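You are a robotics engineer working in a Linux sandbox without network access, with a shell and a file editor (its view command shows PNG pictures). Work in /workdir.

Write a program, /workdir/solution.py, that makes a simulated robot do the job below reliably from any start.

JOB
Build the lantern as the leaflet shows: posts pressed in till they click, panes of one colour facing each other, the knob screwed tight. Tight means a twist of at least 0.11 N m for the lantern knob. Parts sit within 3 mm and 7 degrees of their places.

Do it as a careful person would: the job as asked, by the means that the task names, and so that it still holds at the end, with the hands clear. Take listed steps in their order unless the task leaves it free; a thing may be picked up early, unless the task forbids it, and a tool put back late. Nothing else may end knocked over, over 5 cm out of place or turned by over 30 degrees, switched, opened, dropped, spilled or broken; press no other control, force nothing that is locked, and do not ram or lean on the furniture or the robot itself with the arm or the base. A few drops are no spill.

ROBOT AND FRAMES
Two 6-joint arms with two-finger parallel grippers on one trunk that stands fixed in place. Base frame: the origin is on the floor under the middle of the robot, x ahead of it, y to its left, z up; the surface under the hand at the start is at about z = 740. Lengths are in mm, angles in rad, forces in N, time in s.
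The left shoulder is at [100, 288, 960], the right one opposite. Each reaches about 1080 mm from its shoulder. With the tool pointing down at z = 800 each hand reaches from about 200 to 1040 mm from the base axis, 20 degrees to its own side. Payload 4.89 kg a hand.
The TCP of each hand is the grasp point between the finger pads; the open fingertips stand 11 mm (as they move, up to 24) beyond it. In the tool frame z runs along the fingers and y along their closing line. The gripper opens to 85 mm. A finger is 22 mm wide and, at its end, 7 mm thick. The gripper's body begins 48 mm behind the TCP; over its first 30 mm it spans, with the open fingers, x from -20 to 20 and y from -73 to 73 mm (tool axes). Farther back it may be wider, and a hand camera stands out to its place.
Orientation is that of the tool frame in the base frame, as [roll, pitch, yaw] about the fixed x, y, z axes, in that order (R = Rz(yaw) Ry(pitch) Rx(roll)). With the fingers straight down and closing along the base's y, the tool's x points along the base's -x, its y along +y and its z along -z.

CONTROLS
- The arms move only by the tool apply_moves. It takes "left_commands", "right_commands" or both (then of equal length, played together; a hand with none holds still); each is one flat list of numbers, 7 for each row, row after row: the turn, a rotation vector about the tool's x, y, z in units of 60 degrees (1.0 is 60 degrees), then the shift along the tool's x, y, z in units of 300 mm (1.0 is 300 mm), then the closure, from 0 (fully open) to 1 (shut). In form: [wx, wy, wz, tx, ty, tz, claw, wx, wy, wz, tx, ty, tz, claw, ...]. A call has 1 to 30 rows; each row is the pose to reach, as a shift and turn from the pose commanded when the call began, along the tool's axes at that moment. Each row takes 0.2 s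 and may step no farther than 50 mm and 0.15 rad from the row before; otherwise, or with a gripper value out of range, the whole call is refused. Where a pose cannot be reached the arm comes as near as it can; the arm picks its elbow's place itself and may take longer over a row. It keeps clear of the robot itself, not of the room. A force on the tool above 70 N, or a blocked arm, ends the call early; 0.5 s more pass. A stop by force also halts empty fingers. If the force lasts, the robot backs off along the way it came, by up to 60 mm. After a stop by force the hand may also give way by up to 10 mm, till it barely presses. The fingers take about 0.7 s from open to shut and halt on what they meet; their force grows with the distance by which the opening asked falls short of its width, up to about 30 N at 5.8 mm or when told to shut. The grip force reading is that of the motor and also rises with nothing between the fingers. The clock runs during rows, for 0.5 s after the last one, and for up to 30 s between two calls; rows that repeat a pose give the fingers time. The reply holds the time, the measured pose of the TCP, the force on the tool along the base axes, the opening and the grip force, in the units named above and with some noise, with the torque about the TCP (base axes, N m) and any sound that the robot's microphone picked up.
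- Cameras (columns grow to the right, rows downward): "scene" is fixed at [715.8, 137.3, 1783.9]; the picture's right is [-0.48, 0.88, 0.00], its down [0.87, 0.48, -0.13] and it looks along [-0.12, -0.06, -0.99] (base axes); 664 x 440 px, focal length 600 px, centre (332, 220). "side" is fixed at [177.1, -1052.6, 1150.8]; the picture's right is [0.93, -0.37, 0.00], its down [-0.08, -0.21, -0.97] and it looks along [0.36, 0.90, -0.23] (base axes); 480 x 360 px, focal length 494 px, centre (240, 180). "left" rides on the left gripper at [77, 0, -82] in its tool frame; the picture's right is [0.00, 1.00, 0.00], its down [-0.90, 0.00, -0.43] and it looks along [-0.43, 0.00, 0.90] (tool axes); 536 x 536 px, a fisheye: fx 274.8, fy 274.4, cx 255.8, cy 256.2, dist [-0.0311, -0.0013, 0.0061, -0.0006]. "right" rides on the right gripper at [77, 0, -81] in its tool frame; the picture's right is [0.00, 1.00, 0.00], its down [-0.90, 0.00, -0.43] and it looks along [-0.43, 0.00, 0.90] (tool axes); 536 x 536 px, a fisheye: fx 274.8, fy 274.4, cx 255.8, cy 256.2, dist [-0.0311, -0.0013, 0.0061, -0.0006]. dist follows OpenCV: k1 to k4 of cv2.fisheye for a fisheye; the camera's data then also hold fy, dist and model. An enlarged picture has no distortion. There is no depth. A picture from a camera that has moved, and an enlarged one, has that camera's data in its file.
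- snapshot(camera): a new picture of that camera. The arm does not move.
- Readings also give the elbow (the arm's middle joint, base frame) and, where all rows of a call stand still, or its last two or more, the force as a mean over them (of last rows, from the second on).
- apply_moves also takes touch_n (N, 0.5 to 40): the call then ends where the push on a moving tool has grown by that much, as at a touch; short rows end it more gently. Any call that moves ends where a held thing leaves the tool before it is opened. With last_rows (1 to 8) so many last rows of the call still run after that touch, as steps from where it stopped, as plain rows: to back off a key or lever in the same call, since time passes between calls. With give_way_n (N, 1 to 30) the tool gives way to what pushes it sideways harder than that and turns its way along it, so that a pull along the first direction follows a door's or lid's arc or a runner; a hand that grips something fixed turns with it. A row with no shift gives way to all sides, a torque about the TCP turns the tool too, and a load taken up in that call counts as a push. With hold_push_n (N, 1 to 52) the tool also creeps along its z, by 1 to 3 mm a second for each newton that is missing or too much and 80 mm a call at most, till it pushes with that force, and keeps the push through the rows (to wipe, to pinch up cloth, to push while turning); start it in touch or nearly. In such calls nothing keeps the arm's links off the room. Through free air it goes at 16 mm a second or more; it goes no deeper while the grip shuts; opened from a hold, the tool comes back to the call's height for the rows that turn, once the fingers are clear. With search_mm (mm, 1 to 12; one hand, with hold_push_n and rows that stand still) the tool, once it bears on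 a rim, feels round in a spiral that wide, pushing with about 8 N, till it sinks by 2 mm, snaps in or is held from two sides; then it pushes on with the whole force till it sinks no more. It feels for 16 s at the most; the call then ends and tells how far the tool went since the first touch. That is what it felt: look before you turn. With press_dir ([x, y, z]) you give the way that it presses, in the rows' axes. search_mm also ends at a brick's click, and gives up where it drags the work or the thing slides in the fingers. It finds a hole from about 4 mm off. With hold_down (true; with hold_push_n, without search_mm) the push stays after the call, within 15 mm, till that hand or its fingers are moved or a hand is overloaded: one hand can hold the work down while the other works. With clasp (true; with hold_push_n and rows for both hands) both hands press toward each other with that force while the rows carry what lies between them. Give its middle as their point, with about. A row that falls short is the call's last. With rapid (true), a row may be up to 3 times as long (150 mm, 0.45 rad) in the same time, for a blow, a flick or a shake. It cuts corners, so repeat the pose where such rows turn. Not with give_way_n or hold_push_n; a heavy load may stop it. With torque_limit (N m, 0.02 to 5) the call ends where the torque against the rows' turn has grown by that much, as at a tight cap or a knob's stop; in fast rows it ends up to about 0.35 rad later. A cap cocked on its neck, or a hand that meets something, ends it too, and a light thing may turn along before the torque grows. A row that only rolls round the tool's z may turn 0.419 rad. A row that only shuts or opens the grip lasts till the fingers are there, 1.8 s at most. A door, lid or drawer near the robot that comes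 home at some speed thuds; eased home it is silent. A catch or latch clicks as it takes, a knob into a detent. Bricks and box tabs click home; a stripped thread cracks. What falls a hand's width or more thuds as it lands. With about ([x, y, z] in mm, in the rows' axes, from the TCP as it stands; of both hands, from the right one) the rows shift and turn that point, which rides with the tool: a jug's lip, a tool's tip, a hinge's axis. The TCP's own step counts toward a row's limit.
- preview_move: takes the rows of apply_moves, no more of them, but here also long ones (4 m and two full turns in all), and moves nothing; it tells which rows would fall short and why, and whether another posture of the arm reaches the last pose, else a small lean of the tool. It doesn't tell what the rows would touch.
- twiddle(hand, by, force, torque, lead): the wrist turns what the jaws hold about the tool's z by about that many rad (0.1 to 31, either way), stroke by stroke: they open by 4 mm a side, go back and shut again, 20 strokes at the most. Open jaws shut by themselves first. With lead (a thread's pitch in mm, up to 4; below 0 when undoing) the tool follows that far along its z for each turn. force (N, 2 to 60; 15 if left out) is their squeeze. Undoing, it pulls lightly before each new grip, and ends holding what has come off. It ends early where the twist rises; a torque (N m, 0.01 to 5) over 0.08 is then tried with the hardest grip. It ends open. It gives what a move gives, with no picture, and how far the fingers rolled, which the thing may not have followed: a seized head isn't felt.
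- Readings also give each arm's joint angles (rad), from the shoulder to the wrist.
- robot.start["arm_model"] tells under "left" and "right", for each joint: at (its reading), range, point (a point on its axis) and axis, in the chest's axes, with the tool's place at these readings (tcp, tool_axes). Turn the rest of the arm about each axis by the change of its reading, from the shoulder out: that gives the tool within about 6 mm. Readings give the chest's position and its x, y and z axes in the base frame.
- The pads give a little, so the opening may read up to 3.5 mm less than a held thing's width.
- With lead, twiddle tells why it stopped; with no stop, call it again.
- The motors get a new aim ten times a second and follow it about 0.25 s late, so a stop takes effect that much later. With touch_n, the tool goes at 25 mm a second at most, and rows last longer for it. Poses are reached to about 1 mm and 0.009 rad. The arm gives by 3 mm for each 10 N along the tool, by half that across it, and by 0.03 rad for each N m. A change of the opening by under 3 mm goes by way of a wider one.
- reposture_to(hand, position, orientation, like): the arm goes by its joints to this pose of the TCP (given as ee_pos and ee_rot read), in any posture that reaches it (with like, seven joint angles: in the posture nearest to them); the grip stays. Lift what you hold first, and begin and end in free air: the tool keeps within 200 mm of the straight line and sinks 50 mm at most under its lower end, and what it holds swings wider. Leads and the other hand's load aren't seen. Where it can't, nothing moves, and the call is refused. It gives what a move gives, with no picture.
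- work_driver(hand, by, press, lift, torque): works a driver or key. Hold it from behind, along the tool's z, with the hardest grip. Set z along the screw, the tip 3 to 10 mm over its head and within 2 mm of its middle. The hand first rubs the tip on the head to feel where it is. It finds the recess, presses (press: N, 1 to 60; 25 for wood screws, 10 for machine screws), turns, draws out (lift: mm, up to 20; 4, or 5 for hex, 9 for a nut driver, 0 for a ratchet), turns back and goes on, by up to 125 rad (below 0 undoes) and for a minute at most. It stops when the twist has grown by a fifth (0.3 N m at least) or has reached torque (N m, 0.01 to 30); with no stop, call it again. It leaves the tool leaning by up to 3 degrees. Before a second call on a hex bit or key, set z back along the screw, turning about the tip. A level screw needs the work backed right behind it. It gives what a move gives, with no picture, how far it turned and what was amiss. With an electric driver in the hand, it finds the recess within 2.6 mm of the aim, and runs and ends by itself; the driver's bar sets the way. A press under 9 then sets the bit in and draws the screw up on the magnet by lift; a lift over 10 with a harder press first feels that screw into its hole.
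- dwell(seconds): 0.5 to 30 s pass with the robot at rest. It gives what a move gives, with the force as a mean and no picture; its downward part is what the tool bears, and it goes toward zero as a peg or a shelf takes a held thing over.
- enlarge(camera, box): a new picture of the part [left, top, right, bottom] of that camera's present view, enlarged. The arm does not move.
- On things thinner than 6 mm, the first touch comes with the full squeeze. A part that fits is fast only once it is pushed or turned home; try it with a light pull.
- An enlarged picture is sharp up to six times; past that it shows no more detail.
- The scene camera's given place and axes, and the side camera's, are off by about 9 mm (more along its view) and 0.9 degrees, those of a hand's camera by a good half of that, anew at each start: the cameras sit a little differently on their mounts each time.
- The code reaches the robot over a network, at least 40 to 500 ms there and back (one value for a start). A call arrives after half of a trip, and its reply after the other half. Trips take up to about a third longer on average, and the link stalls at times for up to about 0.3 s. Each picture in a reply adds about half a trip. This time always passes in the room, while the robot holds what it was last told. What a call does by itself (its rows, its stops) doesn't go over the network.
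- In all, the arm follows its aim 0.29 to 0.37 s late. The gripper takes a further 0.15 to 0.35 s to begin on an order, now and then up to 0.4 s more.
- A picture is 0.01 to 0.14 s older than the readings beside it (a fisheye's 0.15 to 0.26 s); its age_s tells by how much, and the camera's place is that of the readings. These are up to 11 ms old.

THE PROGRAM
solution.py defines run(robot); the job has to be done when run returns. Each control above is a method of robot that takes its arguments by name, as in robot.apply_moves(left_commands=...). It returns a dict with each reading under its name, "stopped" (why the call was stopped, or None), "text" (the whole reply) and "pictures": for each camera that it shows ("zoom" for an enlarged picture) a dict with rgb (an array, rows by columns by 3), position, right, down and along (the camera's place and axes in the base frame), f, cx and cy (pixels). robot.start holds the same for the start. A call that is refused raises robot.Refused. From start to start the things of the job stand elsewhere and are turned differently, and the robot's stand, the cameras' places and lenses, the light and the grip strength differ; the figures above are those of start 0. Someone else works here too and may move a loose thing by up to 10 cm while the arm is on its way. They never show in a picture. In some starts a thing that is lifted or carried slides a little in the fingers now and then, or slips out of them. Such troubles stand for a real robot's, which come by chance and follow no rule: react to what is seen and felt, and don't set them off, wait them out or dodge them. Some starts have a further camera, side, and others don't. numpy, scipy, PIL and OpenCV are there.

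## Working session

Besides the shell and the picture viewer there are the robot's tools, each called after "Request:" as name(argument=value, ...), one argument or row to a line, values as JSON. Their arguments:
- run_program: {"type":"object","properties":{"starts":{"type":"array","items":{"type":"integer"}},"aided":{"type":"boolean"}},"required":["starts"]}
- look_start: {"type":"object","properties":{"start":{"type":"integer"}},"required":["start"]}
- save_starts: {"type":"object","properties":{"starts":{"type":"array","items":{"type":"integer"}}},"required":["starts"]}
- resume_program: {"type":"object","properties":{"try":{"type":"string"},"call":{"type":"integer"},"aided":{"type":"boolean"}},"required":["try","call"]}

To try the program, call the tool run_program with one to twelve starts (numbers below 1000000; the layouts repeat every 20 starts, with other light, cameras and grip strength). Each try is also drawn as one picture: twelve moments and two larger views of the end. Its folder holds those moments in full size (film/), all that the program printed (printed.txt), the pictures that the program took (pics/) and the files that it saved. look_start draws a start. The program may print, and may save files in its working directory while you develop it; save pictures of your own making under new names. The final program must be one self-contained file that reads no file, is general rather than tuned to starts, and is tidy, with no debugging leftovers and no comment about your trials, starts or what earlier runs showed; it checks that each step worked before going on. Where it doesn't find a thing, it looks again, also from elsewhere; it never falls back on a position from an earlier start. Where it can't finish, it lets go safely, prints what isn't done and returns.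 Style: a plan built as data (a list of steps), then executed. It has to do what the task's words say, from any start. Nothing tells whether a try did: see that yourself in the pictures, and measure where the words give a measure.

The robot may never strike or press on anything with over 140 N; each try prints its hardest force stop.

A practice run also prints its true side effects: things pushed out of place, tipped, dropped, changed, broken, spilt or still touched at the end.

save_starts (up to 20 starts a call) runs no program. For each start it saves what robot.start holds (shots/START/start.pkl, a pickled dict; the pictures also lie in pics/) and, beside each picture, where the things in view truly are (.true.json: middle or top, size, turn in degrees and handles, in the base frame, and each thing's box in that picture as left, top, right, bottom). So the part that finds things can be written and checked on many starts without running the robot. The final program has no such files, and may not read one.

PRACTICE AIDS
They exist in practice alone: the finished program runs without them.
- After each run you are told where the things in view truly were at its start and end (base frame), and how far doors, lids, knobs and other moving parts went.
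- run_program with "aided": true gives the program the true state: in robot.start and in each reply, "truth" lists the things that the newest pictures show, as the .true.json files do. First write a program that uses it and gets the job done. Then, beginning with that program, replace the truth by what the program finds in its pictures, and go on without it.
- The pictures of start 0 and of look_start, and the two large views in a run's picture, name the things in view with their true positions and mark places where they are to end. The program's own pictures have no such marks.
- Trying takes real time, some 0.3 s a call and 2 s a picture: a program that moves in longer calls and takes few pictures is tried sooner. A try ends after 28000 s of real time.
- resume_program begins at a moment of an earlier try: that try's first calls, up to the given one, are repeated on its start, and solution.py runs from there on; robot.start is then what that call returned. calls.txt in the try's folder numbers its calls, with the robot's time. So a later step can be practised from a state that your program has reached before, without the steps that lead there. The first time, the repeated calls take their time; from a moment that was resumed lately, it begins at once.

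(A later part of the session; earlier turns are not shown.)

View /workdir/runs/041_start122/film.png

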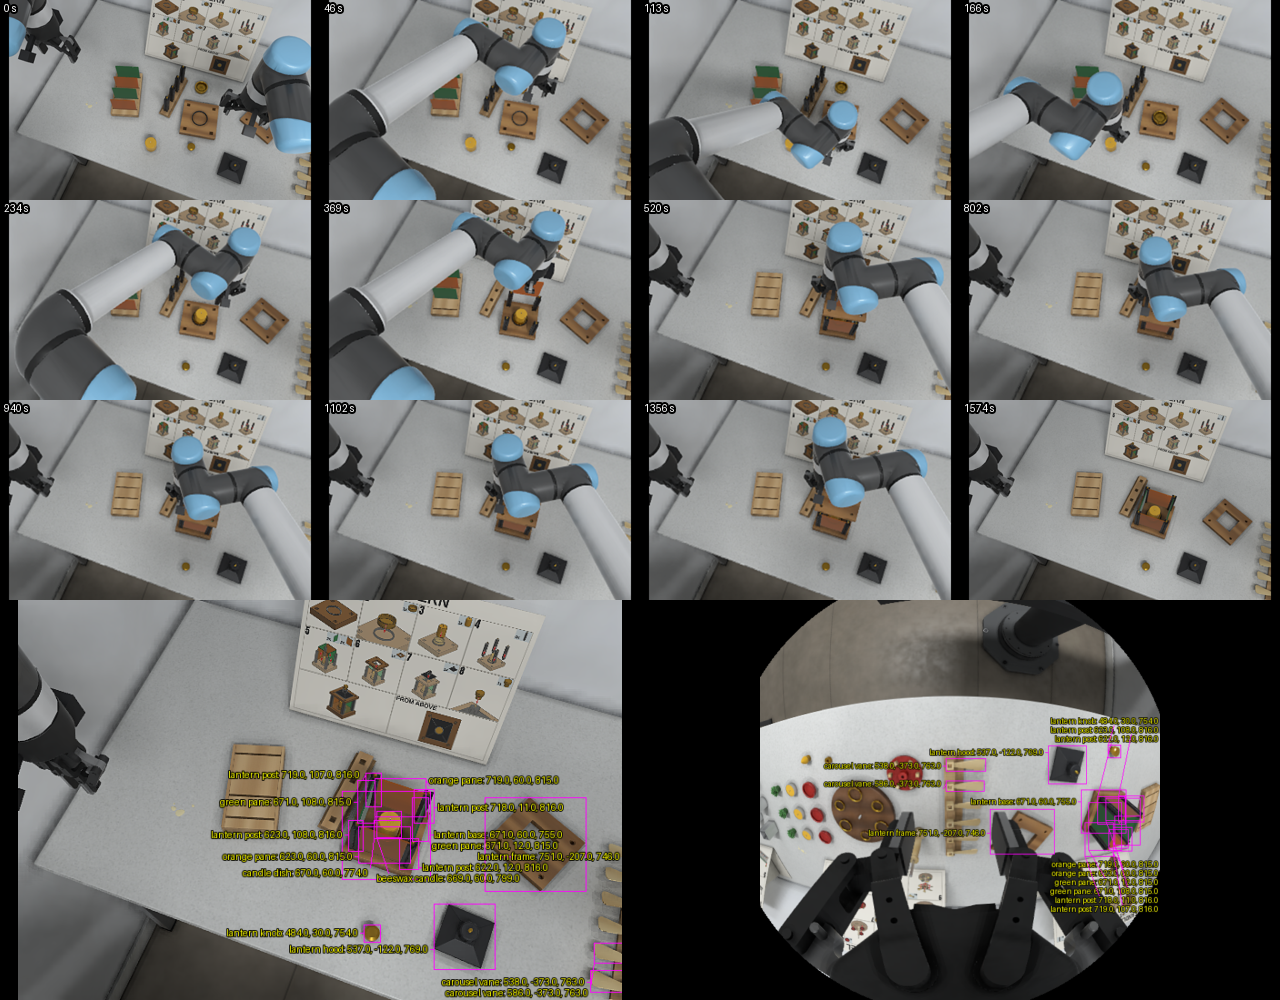

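```bash
cd /workdir && cat src/e_*.py
```

```text
# ---------------------------------------------------------------- building

def filling(part, pose):
    """Points that fill the part's bounding box, or its cylinder if it is round."""
    low, high = part.solid.min(0), part.solid.max(0)
    points = box(*(np.linspace(a, b, int((b - a) / 6) + 2) for a, b in zip(low, high)))
    if not part.period:
        points[:, :2] *= np.minimum(1, high[0] / (np.hypot(*points[:, :2].T) + 1e-9))[:, None]
    return pose(points)


def surroundings(part, pose, margin):
    """Points that enclose the part with a margin to its sides."""
    half = part.solid[:, :2].max(0) + margin
    return pose(box(half[0], half[1], (0, part.height)) if part.period else drum(half[0], (0, part.height)))


def slot_poses(part, rack):
    """The poses in which the part can stand in its rack."""
    rack = Pose(rack.p, spin(nearest(rack.yaw, np.pi)))
    return [rack * Pose([x, 0, part.foot], spin(0 if part is POST else QUARTER)) for x in SLOTS]


class Builder:
    def __init__(self, robot):
        self.robot = robot
        self.hands = [Hand(robot, "left"), Hand(robot, "right")]
        self.hand = None
        self.base = None                                     # pose of the lantern's base
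        self.built = []                                      # (part, its pose in the base's frame)
        self.sightings = {part: [] for part in LOOSE_PARTS}  # where each part may be, likeliest first
        self.homes = {}                                      # where each kind of part was last taken from
        self.racks = {}
        self.clutter = np.zeros((0, 3))                      # points on things that are no parts of the lantern

    # ---- getting about

    def use(self, hand):
        """Makes this the working hand and parks the other one."""
        if hand is not self.hand:
            self.hand = self.hands[hand is self.hands[0]]
            self.park()
            self.hand = hand
        return hand

    def park(self):
        side = max(self.hand.start[1], 360) if self.hand.sign > 0 else -400
        self.travel(Pose([480, side, TABLE + 330], pointing_down(0)))

    def hand_for(self, source):
        """Puts the hand to work that best reaches both this point and the top of the lantern."""
        def strain(hand):
            points = source + 130 * UP, self.base.p + 280 * UP
            crossing = max(0, *(-hand.sign * p[1] - 170 for p in points))
            stretch = max(hand.stretch(Pose(p, pointing_down(0))) for p in points)
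            return stretch + 2 * crossing - 30 * (hand is self.hand)

        return self.use(min(self.hands, key=strain))

    def things(self, lantern=True):
        """All known things, each with its pose."""
        things = [*self.racks.items(), *((part, pose) for part, poses in self.sightings.items() for pose in poses)]
        if lantern and self.base:
            things += [(BASE, self.base)] + [(part, self.base * place) for part, place in self.built]
        return things

    def obstacles(self, but=None, lantern=True):
        """Points in all known things, without the loose part at the pose given."""
        return np.concatenate([self.clutter] + [filling(part, pose) for part, pose in self.things(lantern) if not (
            but and part in LOOSE_PARTS and apart(pose.p, but.p) < 15)])

    def travel(self, goal, rest=0):
        """Rises, crosses over everything on the way and comes down to the goal."""
        hand, start = self.hand, self.hand.aim
        points = self.obstacles()
        way = (goal.p - start.p)[:2]
        share = np.clip((points - start.p)[:, :2] @ way / (way @ way + 1e-9), 0, 1)
        near = np.hypot(*((points - start.p)[:, :2] - np.outer(share, way)).T) < 140
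        tallest = points[near, 2].max(initial=TABLE + 40) if self.racks else TABLE + 130
        level = tallest + (goal.p[2] - (goal * hand.hold)(hand.load.solid)[:, 2].min() + HOVER if hand.load else 55)
        speed = 30.0 if hand.load else 45.0
        legs = [(goal.at_height(max(level, goal.p[2])), speed), (goal, 25.0)]
        if start.p[2] < level - 3:
            legs[:0] = [(start.at_height(min(level, start.p[2] + 25)), 9.0), (start.at_height(level), 25.0)]
        hand.follow(legs, rest)
        if np.linalg.norm(hand.tool.p - goal.p) > 10:
            raise Trouble(f"the {hand.side} hand cannot reach {goal.p.round()}")

    def roomiest(self, tools, opening, obstacles):
        """The index of the tool pose with most room and an easy posture, and that room."""
        rooms = np.array([clearance(tool, opening, obstacles) for tool in tools])
        twists = np.array([abs(tool.yaw - self.hand.easy_yaw(tool.p)) for tool in tools])
        leans = np.array([np.pi - tool.tilt for tool in tools])
        best = int(np.argmax(np.minimum(rooms, 18) - 5 * twists - 25 * leans - 99 * (twists > 2.0)))
        return best, rooms[best]

    # ---- finding things

    def lookout(self, x, y):
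        """A whole picture from high above the working hand's half of the table."""
        self.travel(Pose([x, y * self.hand.sign, TABLE + 330], pointing_down(0)), REST)
        return self.hand.look()

    def scan(self, views, part):
        """Poses of the part anywhere on the table, each with its score, best first."""
        return search(views, part, Pose([560, 0, TABLE]), 420, 3.0, any_turn=True, count=5)

    def find_base(self):
        for spot in (spot for pair in LOOKOUTS for spot in pair):
            for hand in self.hands[::-1]:
                self.use(hand)
                pose, score = self.scan([self.lookout(*spot)], BASE)[0]
                if score > 0.45:
                    self.base = Pose(pose.p, spin(nearest(pose.yaw, QUARTER)))
                    return
        raise Trouble("the base is not in sight")

    def calibrate(self, hand):
        """Finds how the hand's camera really sits on its mount, from several views of the base."""
        self.use(hand)
        sights = []
        for yaw, aside, height in CALIBRATION_VIEWS:
            spot = self.base.p + spin(yaw * hand.sign) @ [0.25 * height, aside * hand.sign, 26 + height]
            spot[1] = hand.sign * max(hand.sign * spot[1], -260)
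            self.travel(hand.within_reach(Pose(spot, pointing_down(yaw * hand.sign))), REST)
            view = hand.look(surroundings(BASE, self.base, 25))
            pose, agreement = search([view], BASE, self.base, 30, 1.5, count=1)[0]
            if agreement < 0.15:
                self.find_base()
                raise Trouble("the base is not where it was seen")
            sights.append((view, BASE.edges))
        base, correction = self.base, Pose()
        for reach in (25, 6):
            cameras = [view.camera * correction for view, _ in sights]
            x, agreement = adjust(sights, lambda x: [camera.nudged(x[:6]).inverse() * base.nudged(x[6:])
                                                     for camera in cameras],
                                  [6, 6, 8, 0.015, 0.015, 0.015, 15, 15, 0, 0, 0, 0.05], reach)
            base, correction = base.nudged(x[6:]), correction.nudged(x[:6])
        if agreement < 0.65:
            self.find_base()
            raise Trouble(f"the {hand.side} camera's views of the base disagree")
        hand.correction, self.base = hand.correction * correction, base

    def survey(self, kinds=KINDS, index=0):
        """Looks over the table with both hands and notes where the things of these kinds are."""
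        views = []
        for hand in sorted(self.hands, key=lambda hand: hand is not self.hand):
            self.use(hand)
            views += [self.lookout(*spot) for spot in LOOKOUTS[index]]
        for kind in kinds:
            pose = next((pose for pose, score in self.suspects(views, kind)[:3]
                         if score > 0.5 or score > 0.1 and self.shows_up_close(kind, pose)), None)
            for part in (part for part in LOOSE_PARTS if kind in (part, part.rack)):
                self.sightings[part] = [] if not pose else self.slots(views, part, pose) if part.rack else [pose]
            if pose and kind not in LOOSE_PARTS:
                self.racks[kind] = pose
        self.map_clutter(views)

    def suspects(self, views, kind):
        """The distinct places where such a thing may be, with their scores; those of other things count less."""
        taken = np.concatenate([filling(part, pose) for part, pose in self.things() if kind not in (part, part.rack)])
        found = []
        for pose, score in self.scan(views, kind):
            if all(apart(pose.p, other.p) > 18 for other, _ in found):
                found.append((pose, score * (1 if np.hypot(*(taken - pose.p)[:, :2].T).min() > 10 else 0.3)))
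        return sorted(found, key=lambda result: -result[1])

    def shows_up_close(self, kind, guess):
        """Whether an enlarged picture from a safe height shows such a thing near the guess."""
        hand = self.hand_for(guess.p)
        above = Pose([np.clip(guess.p[0], 400, 680), np.clip(guess.p[1], -400, 400), TABLE + 330], pointing_down(0))
        self.travel(hand.within_reach(above), REST)
        score = search([hand.look(surroundings(kind, guess, 22))], kind, guess, 20, 1.0)[0][1]
        return score > (0.55 if kind in LOOSE_PARTS else 0.2)  # a holder scores less once it is half empty

    def slots(self, views, part, rack):
        """The places in the rack where the part may stand, those that show its colour first."""
        top = np.outer(np.linspace(-0.6, 0.6, 7), part.solid.max(0) * [1, 0, 0]) + 90 * UP

        def shows_colour(pose):
            return np.concatenate([[0], *(view.sample(part.edges[0].tint, pose(top)) for view in views)]).mean()

        return sorted(slot_poses(part, rack), key=lambda pose: -min(shows_colour(pose), 0.5))

    def map_clutter(self, views):
        """Notes the places that look like neither bare table nor a known thing."""
        known = [surroundings(part, pose, 8) for part, pose in self.things()]
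        xs, ys = np.arange(220, 960, 6.0), np.arange(-560, 560, 6.0)
        odd, bare = np.zeros((2, len(xs), len(ys)), bool)
        for view in views:
            view = view.without(known)
            colours, seen = view.flat(view.rgb, xs, ys, TABLE + 10)
            plain = (np.ptp(colours, axis=2) < 0.2 * colours.max(2)) & (colours.max(2) > 0.5)
            odd, bare = odd | (seen > 0) & ~plain, bare | (seen > 0) & plain
        rows, columns = np.nonzero(odd & ~bare)
        self.clutter = np.c_[xs[rows], ys[columns], np.full(len(rows), TABLE + 38)]

    def lantern_sights(self, view, with_load=True):
        """The edges of the lantern that are fit to measure it by, each with the view that masks what hides them."""
        hand, members = self.hand, [(BASE, Pose())] + self.built
        if hand.load and with_load:
            view = view.without([surroundings(hand.load, hand.tool * hand.hold, 2),
                                 surroundings(hand.load, (hand.tool * hand.hold).shifted(-12 * UP), 2)])
        parts = [part for part, _ in members]
        shown = members[parts.index(FRAME):] if FRAME in parts else [m for m in members if m[0] in (BASE, POST)]
        sights = []
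        for part, place in shown:
            hiding = [surroundings(other, self.base * spot, 1.5 + 3 * (other is BASE)) for other, spot in members
                      if spot is not place and (spot.p[2] + other.height > place.p[2] + part.height + 1
                                                or other is BASE and part is FRAME)]
            sights.append((view.without(hiding), placed(pin(110, 119) if part is POST else part.edges, place)))
        return sights

    def lantern_window(self):
        top = max([26] + [place.p[2] + part.height for part, place in self.built])
        low = 120 if any(part is FRAME for part, _ in self.built) else 20
        return self.base(np.r_[box(76, 76, (low, low + 20)), box(60, 60, (low, top))])

    def measure_lantern(self):
        """Updates the lantern's pose from here, searching wider if it has moved; tells how far it had."""
        before, view = self.base, self.hand.look(self.lantern_window())
        pose, agreement = fit(self.lantern_sights(view), before, [3, 3, 0, 0, 0, 0.04], 8)
        if agreement > 0.5:
            self.base = pose
            return apart(pose.p, before.p)
        for spot in (None, *LOOKOUTS[0], *LOOKOUTS[1]):
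            view = self.lookout(*spot) if spot else self.hand.look()
            edges = [edge for _, edges in self.lantern_sights(view) for edge in edges]
            found = []
            for guess in candidates([view], edges, before.p, 150, before.yaw + np.arange(-11, 12) * 0.07, 2.5, 4):
                self.base = guess
                found.append(fit(self.lantern_sights(view), guess, [4, 4, 0, 0, 0, 0.05], 5))
            self.base, agreement = max(found, key=lambda result: result[1])
            if agreement > 0.45:
                return 99.0
            self.base = before
        raise Trouble("the lantern is not in sight")

    # ---- picking up

    def beside_lantern(self, pose):
        return np.abs(self.base.inverse()(pose.p)[:2]).max() < 65 + 75

    def grasps(self, part, pose):
        """The ways to take the part, each as the part's pose turned by its symmetry and the tool's pose."""
        hand, options = self.hand, []
        for yaw in (pose.yaw + np.arange(0, 6.28, part.period)) if part.period else np.arange(-5, 6) * 0.35:
            turned = Pose(pose.p, spin(yaw))
            for lean in (0, 0.4, -0.4) if part is KNOB and self.beside_lantern(pose) else (0,):
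                options.append((turned, turned * Pose([0, -hand.sign * part.bar, part.grip],
                                                      turn([0, lean, 0]) @ pointing_down(0))))
        return options

    def hover_over(self, part, guess):
        """Looks at the place from above; gives the part's pose and the grasp, or None if the part isn't there."""
        hand = self.hand
        for _ in range(3):
            options = self.grasps(part, guess)
            guess, grasp = options[self.roomiest([tool for _, tool in options], part.opening, self.obstacles(guess))[0]]
            hand.opening = part.opening
            views = []
            for aside in (30, -30) if part.lean else (0,):
                self.travel(hand.within_reach(grasp.shifted(guess.R @ [0, aside, part.height - part.grip + 115])), REST)
                views.append(hand.look(surroundings(part, guess, 22)))
            pose, agreement = search(views, part, guess, 20, 1.0)[0]
            if agreement > part.likeness:
                middle = Pose(pose([0, 0, part.grip]) - part.grip * UP, spin(pose.yaw))
                return pose, middle * guess.inverse() * grasp
            if part.rack:
                return None
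            guess, agreement = search([hand.look()], part, guess, 130, 2.0, any_turn=True)[0]
            if agreement < 0.45 or apart(guess.p, self.base.p) < 70:
                return None
            self.sightings[part][:1] = [guess]
        return None

    def locate(self, part):
        """Finds the part and leaves the working hand above it; gives the part's pose and the grasp."""
        for index in range(len(LOOKOUTS) + 1):
            while self.sightings[part]:
                guess = self.sightings[part][0]
                self.hand_for(guess.p)
                found = self.hover_over(part, guess)
                if found:
                    self.sightings[part][0] = found[0]
                    return found
                self.sightings[part].pop(0)
            if index < len(LOOKOUTS):
                self.survey([part.rack or part], index)
        raise Lost(part, "is not in sight")

    def take(self, part):
        """Grips the part where it stands."""
        pose, grasp = self.locate(part)
        hand = self.hand
        hand.follow([(grasp.shifted(UP * (part.height - part.grip + 70)), 15.0)])
        if hand.feel(grasp.shifted(8 * UP), 6) or hand.feel(grasp, 6, REST):
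            raise Trouble(f"the fingers met something on the way to the {part.name}")
        pose, agreement = fit([(hand.look(surroundings(part, pose, 5)), part.edges)], pose,
                              [not part.seen_edge_on, 1, 0, part.lean / 3, 0, 0.005 * bool(part.period)], 2.5)
        if agreement < 0.3:
            raise Trouble(f"the {part.name} is not between the fingers")
        hold, planned = hand.tool.inverse() * pose, grasp.inverse() * pose
        hold.p[1] = hand.sign * part.bar
        if part is not HOOD:
            hold.R = turn([0, turn_of(planned.R @ pointing_down(0))[1], 0]) @ pointing_down(0)
        hand.close_on(part, hold, pose)
        self.homes[part] = pose

    def measure_hold(self):
        """Updates how the part sits in the fingers; it may have slid down or swung between them."""
        hand, part = self.hand, self.hand.load
        if part.seen_edge_on:
            return
        pose = hand.tool * hand.hold
        view = hand.look(np.r_[surroundings(part, pose, 3), surroundings(part, pose.shifted(-15 * UP), 3)])
        pose, found = hand.tool * hand.hold, []
        slid = [(mm, 0.003 + mm / 2000, 0.003 * mm) for mm in range(0, int(part.height - part.grip) + 22, 4)]
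        swung = [(0, 0.05, 0.06)] if part is POST else []
        for slide, swing, doubt in slid + swung:
            guess = pose.shifted(-slide * UP)
            spread = [0.4, 0.25, 5, 0.02 if part.bar else 0.003, swing, part.swivel * bool(part.period)]
            seen, agreement = fit([(view, part.held_edges or part.edges)], guess, spread, 3,
                                  guess.inverse()(hand.tool.p))
            found.append((agreement - doubt, seen))
        agreement, seen = max(found, key=lambda result: result[0])
        if agreement > 0.25:
            hand.hold = hand.tool.inverse() * seen

    # ---- putting down

    def rise(self, part):
        """Takes the open hand up from the part, to where its camera sees it."""
        hand = self.hand
        hand.follow([(hand.aim.shifted(25 * UP), 8.0), (hand.aim.shifted(UP * (part.height - part.grip + 110)), 25.0)],
                    REST)

    def release(self):
        part, self.hand.load = self.hand.load, None
        self.hand.grip(part.opening)
        self.rise(part)

    def work_in(self, target, entry, slack, clicks=False):
        """Lowers the load from above to the target pose, working it in if it catches; tells whether it is home."""
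        hand, part = self.hand, self.hand.load

        def proud():
            return (hand.tool * hand.hold).p[2] - target.p[2]

        def home():
            return "snap" in hand.sounds if clicks else proud() < slack

        goal, hand.sounds = target * hand.hold.inverse(), ""
        hand.follow([(goal.at_height(hand.aim.p[2] - 2), 10.0)])
        if not hand.feel(goal.shifted(UP * (entry + 5)), part.push):
            hand.feel(goal.shifted(-8 * UP), part.push)
        for radius in (1.5, 2.5):
            if not home():
                hand.follow([(hand.aim, 1.0)], 2)
                self.measure_hold()
            if part.seen_edge_on and proud() > entry + 3:
                hand.hold = hand.tool.inverse() * (hand.tool * hand.hold).at_height(target.p[2] + entry)
            if home() or proud() > (entry - 3 if clicks else entry + 6):  # a post on the rim would only swing
                break
            middle = hand.aim
            hand.play([middle.shifted(spin(0.52 * k) @ [radius * min(1, k / 5), 0, 0]) for k in range(1, 25)]
                      + [middle] * 2, hold_push_n=0.7 * part.push, press_dir=list(-UP @ middle.R))
            if proud() > 1 or not home():
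                hand.feel(hand.aim.shifted(-UP * (proud() + 8)), part.push)
        if home():
            return True
        hand.follow([(hand.aim.shifted(UP * max(5, entry + 12 - proud())), 8.0)])
        return False

    def set_down(self, pose):
        """Lowers the load by touch to this pose on the table or in its rack, and lets go."""
        hand, part = self.hand, self.hand.load
        entry = part.rack.height - part.foot if part.rack and pose.tilt < 1 else 0
        for aside in (0, 1.5, -1.5, 3, -3):
            self.travel((pose * hand.hold.inverse()).shifted(UP * (entry + HOVER)), REST)
            self.measure_hold()
            if self.work_in(pose * Pose([0, aside, 0]), entry, max(6, entry - 8)):
                break
        self.release()

    def free_spot(self, point, room):
        """A place on the table near this point with that much room around it, or as much as there is."""
        obstacles = np.unique(self.obstacles()[:, :2] // 4, axis=0) * 4 + 2
        spots = [spot for spot in box(np.arange(320, max(self.base.p[0], 560), 15), np.arange(-330, 330, 15), [TABLE])
                 if apart(spot, self.base.p) > 180
                 and self.hand.stretch(Pose(spot + 150 * UP, pointing_down(0))) < STRETCH]
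        return max(spots, key=lambda spot: min(np.hypot(*(obstacles - spot[:2]).T).min(), room)
                   - 0.03 * apart(spot, point))

    def make_room(self, part):
        """Moves the part to a free place if it lies too near the lantern to be gripped once that is built."""
        if not self.beside_lantern(self.locate(part)[0]):
            return
        self.take(part)
        here, self.sightings[part] = self.hand.source, []
        pose = Pose(self.free_spot(here.p, 65), here.R)
        self.set_down(pose)
        self.sightings[part] = [pose]

    def seat_options(self, part, place):
        """The part's place in the base's frame, turned by its symmetry so that the tool has most room."""
        places = [Pose(place.p, place.R @ spin(yaw)) for yaw in np.arange(0, 6.28, part.period or QUARTER)]
        tools = [self.base * place * self.hand.hold.inverse() for place in places]
        return places[self.roomiest(tools, part.opening, self.obstacles(self.hand.source, lantern=False))[0]]

    def line_up(self, part, place):
        """Brings the load above its place and measures both."""
        hand = self.hand
        for _ in range(4):
            above = (self.base * place * hand.hold.inverse()).shifted(UP * (part.entry + HOVER))
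            self.travel(above.shifted(above.R @ [0, 3.5 * hand.hold.p[1] * bool(part.bar), 0]), REST)
            if part.bar:
                moved = self.measure_lantern()
                self.travel(above, REST)
                self.measure_hold()
            else:
                self.measure_hold()
                moved = self.measure_lantern()
            if moved < 6:
                return
        raise Trouble("the lantern cannot be measured")

    def seat(self, part, place):
        """Takes the part and seats it; the fingers stay shut. Gives its place, turned as it was used."""
        self.take(part)
        place = self.seat_options(part, place)
        for x, y in ((0, 0), (0, 0), (2, 0), (-2, 0), (0, 2), (0, -2)):
            self.line_up(part, place)
            if self.work_in(self.base * place * Pose([x, y, 0]), part.entry, part.slack, part.clicks):
                return place
        raise Trouble(f"the {part.name} does not go into its place")

    def confirm(self, part, place):
        """Checks in a picture, or else in a second one from aside, that the released part sits in its place."""
        hand = self.hand
        for poses in self.sightings.values():
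            poses[:] = [pose for pose in poses if apart(pose.p, hand.source.p) > 15]
        self.built.append((part, place))
        for aside in (0, 30 * hand.sign):
            if aside:
                self.travel(hand.within_reach(hand.aim.shifted([0, aside, 20])), REST)
            self.measure_lantern()
            expected = self.base * place
            seen, agreement = fit([(hand.look(surroundings(part, expected, 8)), part.edges)], expected,
                                  [2, 2, 0, 0, 0, 0.02 * bool(part.period)], 3)
            if agreement > part.proof and apart(seen.p, expected.p) < 3:
                return
        self.built.pop()
        raise Lost(part, "does not sit in its place")

    def insert(self, part, place):
        place = self.seat(part, place)
        self.release()
        self.confirm(part, place)

    def run_down(self):
        """Spins the knob some turns and brings the open hand back to mid range; tells whether it met resistance."""
        hand = self.hand
        hand.read(self.robot.twiddle(hand=hand.side, by=31, lead=PITCH, torque=0.08))
        stopped = bool(hand.stopped)
        hand.resume(hand.tool)
        hand.opening = KNOB.opening
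        hand.roll(hand.wrist - 1.0, 0.35)
        return stopped

    def tighten(self):
        """Turns the knob in small steps, pressing the lantern onto the table; gives the twist that it took."""
        hand = self.hand
        hand.grip(0)
        if hand.width < KNOB.width - 4:
            raise Trouble("the knob is not between the fingers")
        hand.play([hand.aim.shifted(-2.9 * UP)] * 2)
        step = 0.04
        for _ in range(8):
            hand.roll(step, 0.03)
            twist = hand.twist()
            if twist > TIGHT + 0.05:
                break
            step = min((TIGHT + 0.07 - twist) / 0.6, 0.15)
        hand.play([hand.aim.shifted(2.9 * UP)] * 2)
        hand.grip(KNOB.opening)
        return twist

    def screw_on(self, part, place):
        """Sets the knob on the stud and turns it until the wrist feels that it is tight."""
        self.make_room(part)
        self.seat(part, place.shifted(THREAD * UP))
        self.hand.load = None
        for _ in range(6):
            twist = self.tighten() if self.run_down() else 0.0
            if twist > TIGHT + 0.02:
                self.rise(part)
                self.confirm(part, place)
                print(f"The knob is tight at {twist:.2f} N m.")
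                return
        raise Trouble("the knob does not get tight")

    def back_off(self):
        """Leaves the working hand empty and raised; a part that it holds goes back to where it came from."""
        hand = self.hand
        if hand.load:
            self.set_down(hand.source)
        else:
            hand.grip(max(hand.opening, hand.width + 12) if hand.width < 70 else 85)
            hand.follow([(hand.aim.at_height(max(hand.aim.p[2], TABLE + 240)), 12.0)])

    def withdraw(self):
        for hand in self.hands:
            self.hand = hand
            self.park()
```

```bash
cd /workdir && cat src/a_geometry.py src/b_models.py
```

```text
"""Builds the candle lantern with the two hand cameras, touch and the microphone.

Each part is found by matching a model of its outline to the pictures. The hand looks before it grips,
measures how the part sits in the fingers, lowers it by touch and looks again to check the result.
Lengths are in mm, angles in rad, forces in N.
"""
import copy
from dataclasses import dataclass
from functools import lru_cache
from itertools import product

import cv2
import numpy as np
from scipy.ndimage import gaussian_filter1d, map_coordinates
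from scipy.spatial import ConvexHull
from scipy.spatial.transform import Rotation

UP = np.array([0.0, 0.0, 1.0])
QUARTER = np.pi / 2
TABLE = 740.0   # height of the table top
HOVER = 50.0    # gap under a carried part, more than it can slide in the fingers
THREAD = 6.0    # how far the knob screws down its stud
PITCH = 1.0     # of that thread
TIGHT = 0.11    # the least twist that the knob needs, N m
REST = 5        # rows of standing still before a picture
TRIES = 4       # of each step
PAD = 13.0      # from the TCP on to the middle of the pads' front half
APPROACH = 40.0  # the straight way along the fingers to a fallen part
WRIST = 242.0   # from the TCP back to the middle of the wrist
STRETCH = 795.0  # the most that an arm is extended, from shoulder to wrist
# x and sideways distance of a hand that looks over the table; they are used in pairs
LOOKOUTS = (((480, 70), (680, 240)), ((500, 260), (670, 50)), ((400, 170), (590, 150)))
# yaw, sideways offset and height of a hand that looks at the base to tune its camera
CALIBRATION_VIEWS = ((0, 0, 290), (0, 120, 200), (-1.3, 0, 190), (0, 0, 160), (1.3, 0, 220))


class Trouble(Exception):
    """Something did not go as planned."""


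class Lost(Trouble):
    """A part is neither in the fingers nor known to stand anywhere."""

    def __init__(self, part, how):
        super().__init__(f"the {part.name} {how}")
        self.part = part


# ---------------------------------------------------------------- geometry

def turn(vector):
    return cv2.Rodrigues(np.array(vector, float))[0]


def turn_of(matrix):
    return Rotation.from_matrix(matrix).as_rotvec()


def spin(yaw):
    return turn([0, 0, yaw])


def pointing_down(yaw):
    return spin(yaw) @ np.diag([-1.0, 1.0, -1.0])


def nearest(angle, period, wanted=0.0):
    """The angle nearest to the wanted one that differs from the given one by whole periods."""
    return wanted + (angle - wanted + period / 2) % period - period / 2


def apart(a, b):
    return float(np.hypot(a[0] - b[0], a[1] - b[1]))


class Pose:
    """A rigid placement: position p and rotation R."""

    def __init__(self, p=(0, 0, 0), R=None):
        self.p = np.array(p, float)
        self.R = np.eye(3) if R is None else R

    def __call__(self, points):
        return np.asarray(points, float) @ self.R.T + self.p

    def __mul__(self, other):
        return Pose(self(other.p), self.R @ other.R)

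    def inverse(self):
        return Pose(-self.p @ self.R, self.R.T)

    def shifted(self, by):
        return Pose(self.p + by, self.R)

    def at_height(self, z):
        return Pose([self.p[0], self.p[1], z], self.R)

    def nudged(self, x, pivot=(0, 0, 0)):
        """Shifted by x[:3] and turned by x[3:] about the pivot, all in its own axes."""
        R = turn(x[3:6])
        return self * Pose(x[:3] + pivot - R @ pivot, R)

    @property
    def yaw(self):
        return float(np.arctan2(-self.R[0, 1], self.R[1, 1]))

    @property
    def tilt(self):
        return float(np.arccos(np.clip(self.R[2, 2], -1, 1)))


def waypoints(start, goal, step):
    """Poses on the straight way to the goal, at most a step apart. The yaw never passes through a half turn."""
    swing = goal.yaw - start.yaw
    lean = turn_of((spin(swing) @ start.R).T @ goal.R)
    count = int(max(np.linalg.norm(goal.p - start.p) / step, (abs(swing) + np.linalg.norm(lean)) / 0.13)) + 1
    return [Pose(start.p + (goal.p - start.p) * t, spin(swing * t) @ start.R @ turn(lean * t))
            for t in np.arange(1, count + 1) / count]


def box(x, y, z):
    """Corners or grid points of a box; each argument is a half size or the values along that axis."""
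    axes = ((-v, v) if np.isscalar(v) else v for v in (x, y, z))
    return np.stack(np.meshgrid(*axes, indexing="ij"), -1).reshape(-1, 3).astype(float)


def drum(radius, z):
    angles = np.arange(12) * np.pi / 6
    return np.array([[radius * np.cos(a), radius * np.sin(a), c] for a in angles for c in z])


# ---------------------------------------------------------------- outlines of the parts

# Colour measures from white-balanced red, green, blue and their sum: about 1 on the part, 0 around it.
TINTS = {
    "wood": lambda r, g, b, s: ((r - b) / s - 0.04) / 0.13,
    "brass": lambda r, g, b, s: ((g - b) / s - 0.11) / 0.12,
    "orange": lambda r, g, b, s: ((r - g) / s - 0.11) / 0.10,
    "rosy": lambda r, g, b, s: ((r - 1.6 * g + 0.6 * b) / s - 0.025) / 0.07,
    "green": lambda r, g, b, s: (g - r) / s / 0.12,
    "glass": lambda r, g, b, s: np.maximum(((r - g) / s - 0.11) / 0.07, (g - r) / s / 0.08),
    "dark": lambda r, g, b, s: (0.75 - 1.5 * r + 0.5 * b) / 0.4,
    "light": lambda r, g, b, s: (r + g) / 0.4,
}
# An edge shows only if the face beside it is seen at the right slant (sine of the viewing angle).
TOP, FOOT, BACK, FRONT = (-1.0, 0.12), (0.25, 1.0), (-1.0, 0.05), (0.05, 1.0)
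STEEP, SHALLOW = (-0.707, 0.12), (-1.0, -0.707)


@dataclass
class Edge:
    """Points along an edge, with its direction and the way from the part to its surroundings."""
    points: np.ndarray
    along: np.ndarray
    outward: np.ndarray
    tint: str
    slant: tuple
    front: np.ndarray = None

    def placed(self, pose):
        front = None if self.front is None else pose.R @ self.front
        return Edge(pose(self.points), self.along @ pose.R.T, self.outward @ pose.R.T, self.tint, self.slant, front)


def line(a, b, outward, tint, slant, front=None):
    a, b = np.array(a, float), np.array(b, float)
    length = np.linalg.norm(b - a)
    count = max(4, int(length / 4))
    points = a + np.outer((np.arange(count) + 0.5) / count, b - a)
    return [Edge(points, np.tile((b - a) / length, (count, 1)), np.tile(np.array(outward, float), (count, 1)),
                 tint, slant, front)]


def circle(radius, z, tint, slant):
    angles = np.linspace(0, 2 * np.pi, max(20, int(2.5 * radius)), endpoint=False)
    outward = np.c_[np.cos(angles), np.sin(angles), 0 * angles]
    return [Edge(outward * radius + z * UP, np.cross(UP, outward), outward, tint, slant)]


def rectangle(half_x, half_y, z, tint, slant, hole=False):
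    edges = []
    for k, (out, span) in enumerate([(half_x, half_y), (half_y, half_x)] * 2):
        span -= min(0.25 * span, 2.0)
        side = line([out, -span, z], [out, span, z], [-1 if hole else 1, 0, 0], tint, slant)
        edges += placed(side, Pose(R=spin(k * QUARTER)))
    return edges


def uprights(half_x, half_y, low, high, tint):
    edges = []
    for x in (-1, 1):
        for y in (-1, 1):
            ends = [x * half_x, y * half_y, low], [x * half_x, y * half_y, high]
            edges += line(*ends, [x, 0, 0], tint, BACK, np.array([0.0, y, 0]))
            edges += line(*ends, [0, y, 0], tint, BACK, np.array([x, 0.0, 0]))
    return edges


def placed(edges, pose):
    return [edge.placed(pose) for edge in edges]


def block(half_x, half_y, low, high, tint, hole=False):
    return rectangle(half_x, half_y, high, tint, TOP, hole) + rectangle(half_x, half_y, low, tint, FOOT, hole)


def cylinder(radius, low, high, tint):
    return circle(radius, high, tint, TOP) + circle(radius, low, tint, FOOT)


def pin(low, high):
    return circle(3, low + 0.2, "brass", FOOT) + circle(3, high - 2.0, "brass", TOP)


def spots(radius, z, count=8):
    angles = np.arange(count) * 2 * np.pi / count
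    return np.c_[radius * np.cos(angles), radius * np.sin(angles), np.full(count, z)]


def silhouette(corners, tint):
    """The edges of a convex solid; each shows where one of its faces is turned to the camera and the other away."""
    hull, edges = ConvexHull(corners), []
    for face, neighbours, normal in zip(hull.simplices, hull.neighbors, hull.equations[:, :3]):
        for k, other in enumerate(hull.equations[neighbours, :3]):
            if normal @ other < 0.999:
                edges += line(*corners[np.delete(face, k)], normal, tint, BACK, other)
    return edges


def pane_outline(tint):
    edges = uprights(43.5, 1.5, 25, 95, tint)
    for side in (-1, 1):
        edges += line([-40, 1.5 * side, 98], [40, 1.5 * side, 98], [0, side, 0], tint, (-1.0, 0.3))
        for x, z, slant in ((43.5, 96, STEEP), (41.5, 98, SHALLOW)):
            edges += line([side * x, -0.7, z], [side * x, 0.7, z], [side, 0, 0], tint, slant)
    return edges


# ---------------------------------------------------------------- the parts

@dataclass(eq=False)
class Part:
    """A part in its own frame: the origin is the middle of its underside, z is up, the fingers close along y."""
    name: str
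    edges: list
    solid: np.ndarray
    period: float            # the least turn that maps it onto itself, 0 if it is round
    grip: float = 0.0        # height of the grasp point
    width: float = 0.0       # between the shut fingers
    opening: float = 0.0     # of the fingers on the way in and out
    entry: float = 0.0       # how deep it goes into its seat
    push: float = 6.0        # force with which it is seated
    bar: float = 0.0         # sideways offset of the grasp point
    swivel: float = 0.004    # how far it may turn between the fingers
    rack: "Part" = None      # where it stands at the start, if not on the table
    foot: float = 0.0        # height of its underside in that rack
    lean: float = 0.0        # how far it may lean there
    slack: float = 2.0       # how far above its place it may seem to be when it is home
    likeness: float = 0.45   # the share of its outline that must show for it to count as standing upright
    proof: float = 0.4       # the share of its outline that must show when it sits in its place
    held_edges: list = None  # what the camera sees of it in the fingers, if not its outline
    clicks: bool = False
    patches: tuple = ()      # (points, colour measure, its value there), to tell it from similar outlines

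    @property
    def height(self):
        return self.solid[:, 2].max()

    @property
    def turns(self):
        """Turns about its axis that map it onto itself."""
        return np.arange(0, 6.28, self.period or np.pi / 6)

    @property
    def middle(self):
        return self.height / 2 * UP

    @property
    def seen_edge_on(self):
        return self.held_edges == []


SLOTS = (-69, -23, 23, 69)
BASE = Part("base", rectangle(64.9, 64.9, 25.7, "wood", TOP) + cylinder(29, 25.7, 31, "dark"),
            box(65, 65, (0, 26)), QUARTER, patches=[(spots(14, 26), "wood", 1), (spots(45, 26, 4), "wood", 1)])
POST_RACK = Part("post holder", block(90, 22, 0, 7, "wood"), box(90, 22, (0, 17)), np.pi,
                 patches=[([[x, 0, z] for x in SLOTS for z in (30, 60, 90)], "dark", 1)])
PANE_RACK = Part("pane holder", block(90, 52, 0, 25, "wood"), box(90, 52, (0, 25)), np.pi,
                 patches=[([[x, y, 70] for x in SLOTS for y in (-25, 0, 25)], "glass", 1)])
SLOT_RIMS = {rack: [edge for x in SLOTS for edge in placed(rectangle(*size, "dark", (-1.0, 1.0)), Pose([x, 0, 0]))]
             for rack, size in ((POST_RACK, (5.7, 5.7, 17)), (PANE_RACK, (2, 44, 25)))}
DISH = Part("dish", cylinder(24.8, 0.3, 16, "brass"), drum(25, (0, 16)), 0,
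            grip=27, width=50, opening=66, entry=5, push=5, patches=[(spots(14, 10), "brass", 1)])
CANDLE = Part("candle", circle(20, 48.5, "brass", STEEP) + circle(18.5, 50, "brass", SHALLOW)
              + circle(20, 0.5, "brass", FOOT), drum(20, (0, 59)), 0,
              grip=38, width=40, opening=58, entry=12, push=5, slack=4, patches=[(spots(12, 50), "brass", 1)])
CANDLE.held_edges = CANDLE.edges + circle(20, 0.5, "light", FOOT)
SHAFT = uprights(8, 8, 12, 106, "dark") + pin(110, 119)
POST = Part("post", SHAFT + rectangle(8, 8, 10, "dark", FOOT), box(8, 8, (0, 119)), QUARTER,
            grip=76, width=16, opening=34, entry=10, push=15, rack=POST_RACK, foot=7, proof=0.55, clicks=True,
            held_edges=SHAFT + rectangle(5.2, 5.2, 1.5, "dark", FOOT))
ORANGE, GREEN = (Part(f"{tint} pane", pane_outline(tint), box(43.5, 1.5, (0, 98)), np.pi,
                      grip=68, width=3, opening=20, entry=100, push=8, rack=PANE_RACK, foot=5, lean=0.03,
                      slack=55, proof=0.3, held_edges=[]) for tint in ("orange", "green"))
FRAME = Part("frame", block(65, 65, 0, 13, "wood") + block(30.5, 30.5, 0, 13, "wood", hole=True),
             box(65, 65, (0, 13)), QUARTER,
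             grip=24.5, width=34.3, opening=52, entry=9, push=8, bar=47.75,
             patches=[(spots(12, 6), "wood", 0), (spots(48, 13, 4), "wood", 1)])
HOOD = Part("hood", rectangle(42, 42, 11, "dark", BACK) + rectangle(42, 42, 8, "dark", FRONT) + pin(46, 58),
            np.r_[box(42, 42, (0, 11)), drum(16, (46, 58))], QUARTER,
            grip=52, width=32, opening=50, entry=8, push=8, swivel=0.08, patches=[(spots(30, 14), "dark", 1)])
KNOB = Part("knob", circle(13.5, 24.8, "brass", TOP) + circle(9, 0, "brass", (0.5, 1.0))
            + circle(13.5, 13, "brass", (0.25, 0.45)), drum(13.5, (0, 28)), 0,
            grip=32.5, width=27, opening=45, entry=2, push=4, slack=1.5, likeness=0.62,
            patches=[(spots(7, 20), "brass", 1)])
LOOSE_PARTS = (DISH, CANDLE, POST, ORANGE, GREEN, FRAME, HOOD, KNOB)
KINDS = (FRAME, HOOD, POST_RACK, PANE_RACK, CANDLE, DISH, KNOB)  # what lies on the table, the plainest to see first


@dataclass
class Tumble:
    """How to recognise and take a part that has fallen over."""
    edges: list     # its outline from any side
    patches: list
    lies: list      # (turn about x, turn about y, height of its middle) in which it may come to rest
    holds: list     # (x, z, the tool's lean about y) for the middle of the pads
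    openings: list  # (opening of the fingers, angles by which they first lift its edge or right it about its foot)
    alike: list     # the parts that have its colour


TUMBLES = {
    POST: Tumble(silhouette(box(8, 8, (10, 109)), "dark"),
                 [(box([0], [0], range(4, 106, 8)), "dark", 1), (box([0], [0], (114, 116)), "brass", 1)],
                 [(0, 0, 63), (0, 0.25, 66), (0, 1.3, 24), (0, 1.57, 8), (0, 1.57, 32), (0, 1.85, 24)],
                 [(x, z, lean) for z in (25, 45, 70, 95)
                  for x, lean in ((0, 0), (0, 0.8), (10, 0.8), (6, 0.95), (6, 1.57))],
                 [(32, 0, 0), (23, 0, 0)], [POST, HOOD]),
    CANDLE: Tumble(silhouette(drum(20.3, (0.5, 49.5)), "brass"),
                   [(box(8, 8, (10, 40)), "brass", 1), (box([0], [0], [56]), "brass", 0)],
                   [(0, 0, 29.5), (0, 1.57, 20)], [(0, 32, 0.8), (0, 28, 1.57)], [(58, 0, 0)], [DISH, KNOB]),
    KNOB: Tumble(silhouette(np.r_[drum(13.7, (13, 24)), drum(9, [28])], "brass")
                 + silhouette(drum(9.2, (0, 10)), "brass") + silhouette(drum(3.2, (0, 0.5)), "dark"),
                 [(box(4, 4, (5, 22)), "brass", 1)],
                 [(0, 0, 14), (0, 1.24, 12), (0, 1.57, 13.5), (0, 2.74, 16), (0, 3.14, 14)],
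                 [(0, 18, 0), (3, 18, 0.4), (5, 19, 0.8), (0, 18, 1.57), (5, 10, 2.36)], [(43, 0, 0)], [DISH, CANDLE]),
}
for pane, tint in ((ORANGE, "rosy"), (GREEN, "green")):
    TUMBLES[pane] = Tumble(
        silhouette(pane.solid, tint), [(box((-33, 0, 33), [0], (30, 60, 90)), tint, 1)],
        [(0, 0, 54), (0, 0.24, 63), (0.27, 0, 70), (0.54, 0, 65), (1.05, 0, 50), (1.25, 0, 17), (1.57, 0, 26)],
        [(0, 80, 0), (0, 88, 0), *product((38, 42), (32, 35, 55), (0.65, 0.8)),
         *product([33], range(14, 85, 4), [1.57])],
        [(12, 0, 0), (32, 0.6, 0), (20, 0, 0.3)], [pane])
```

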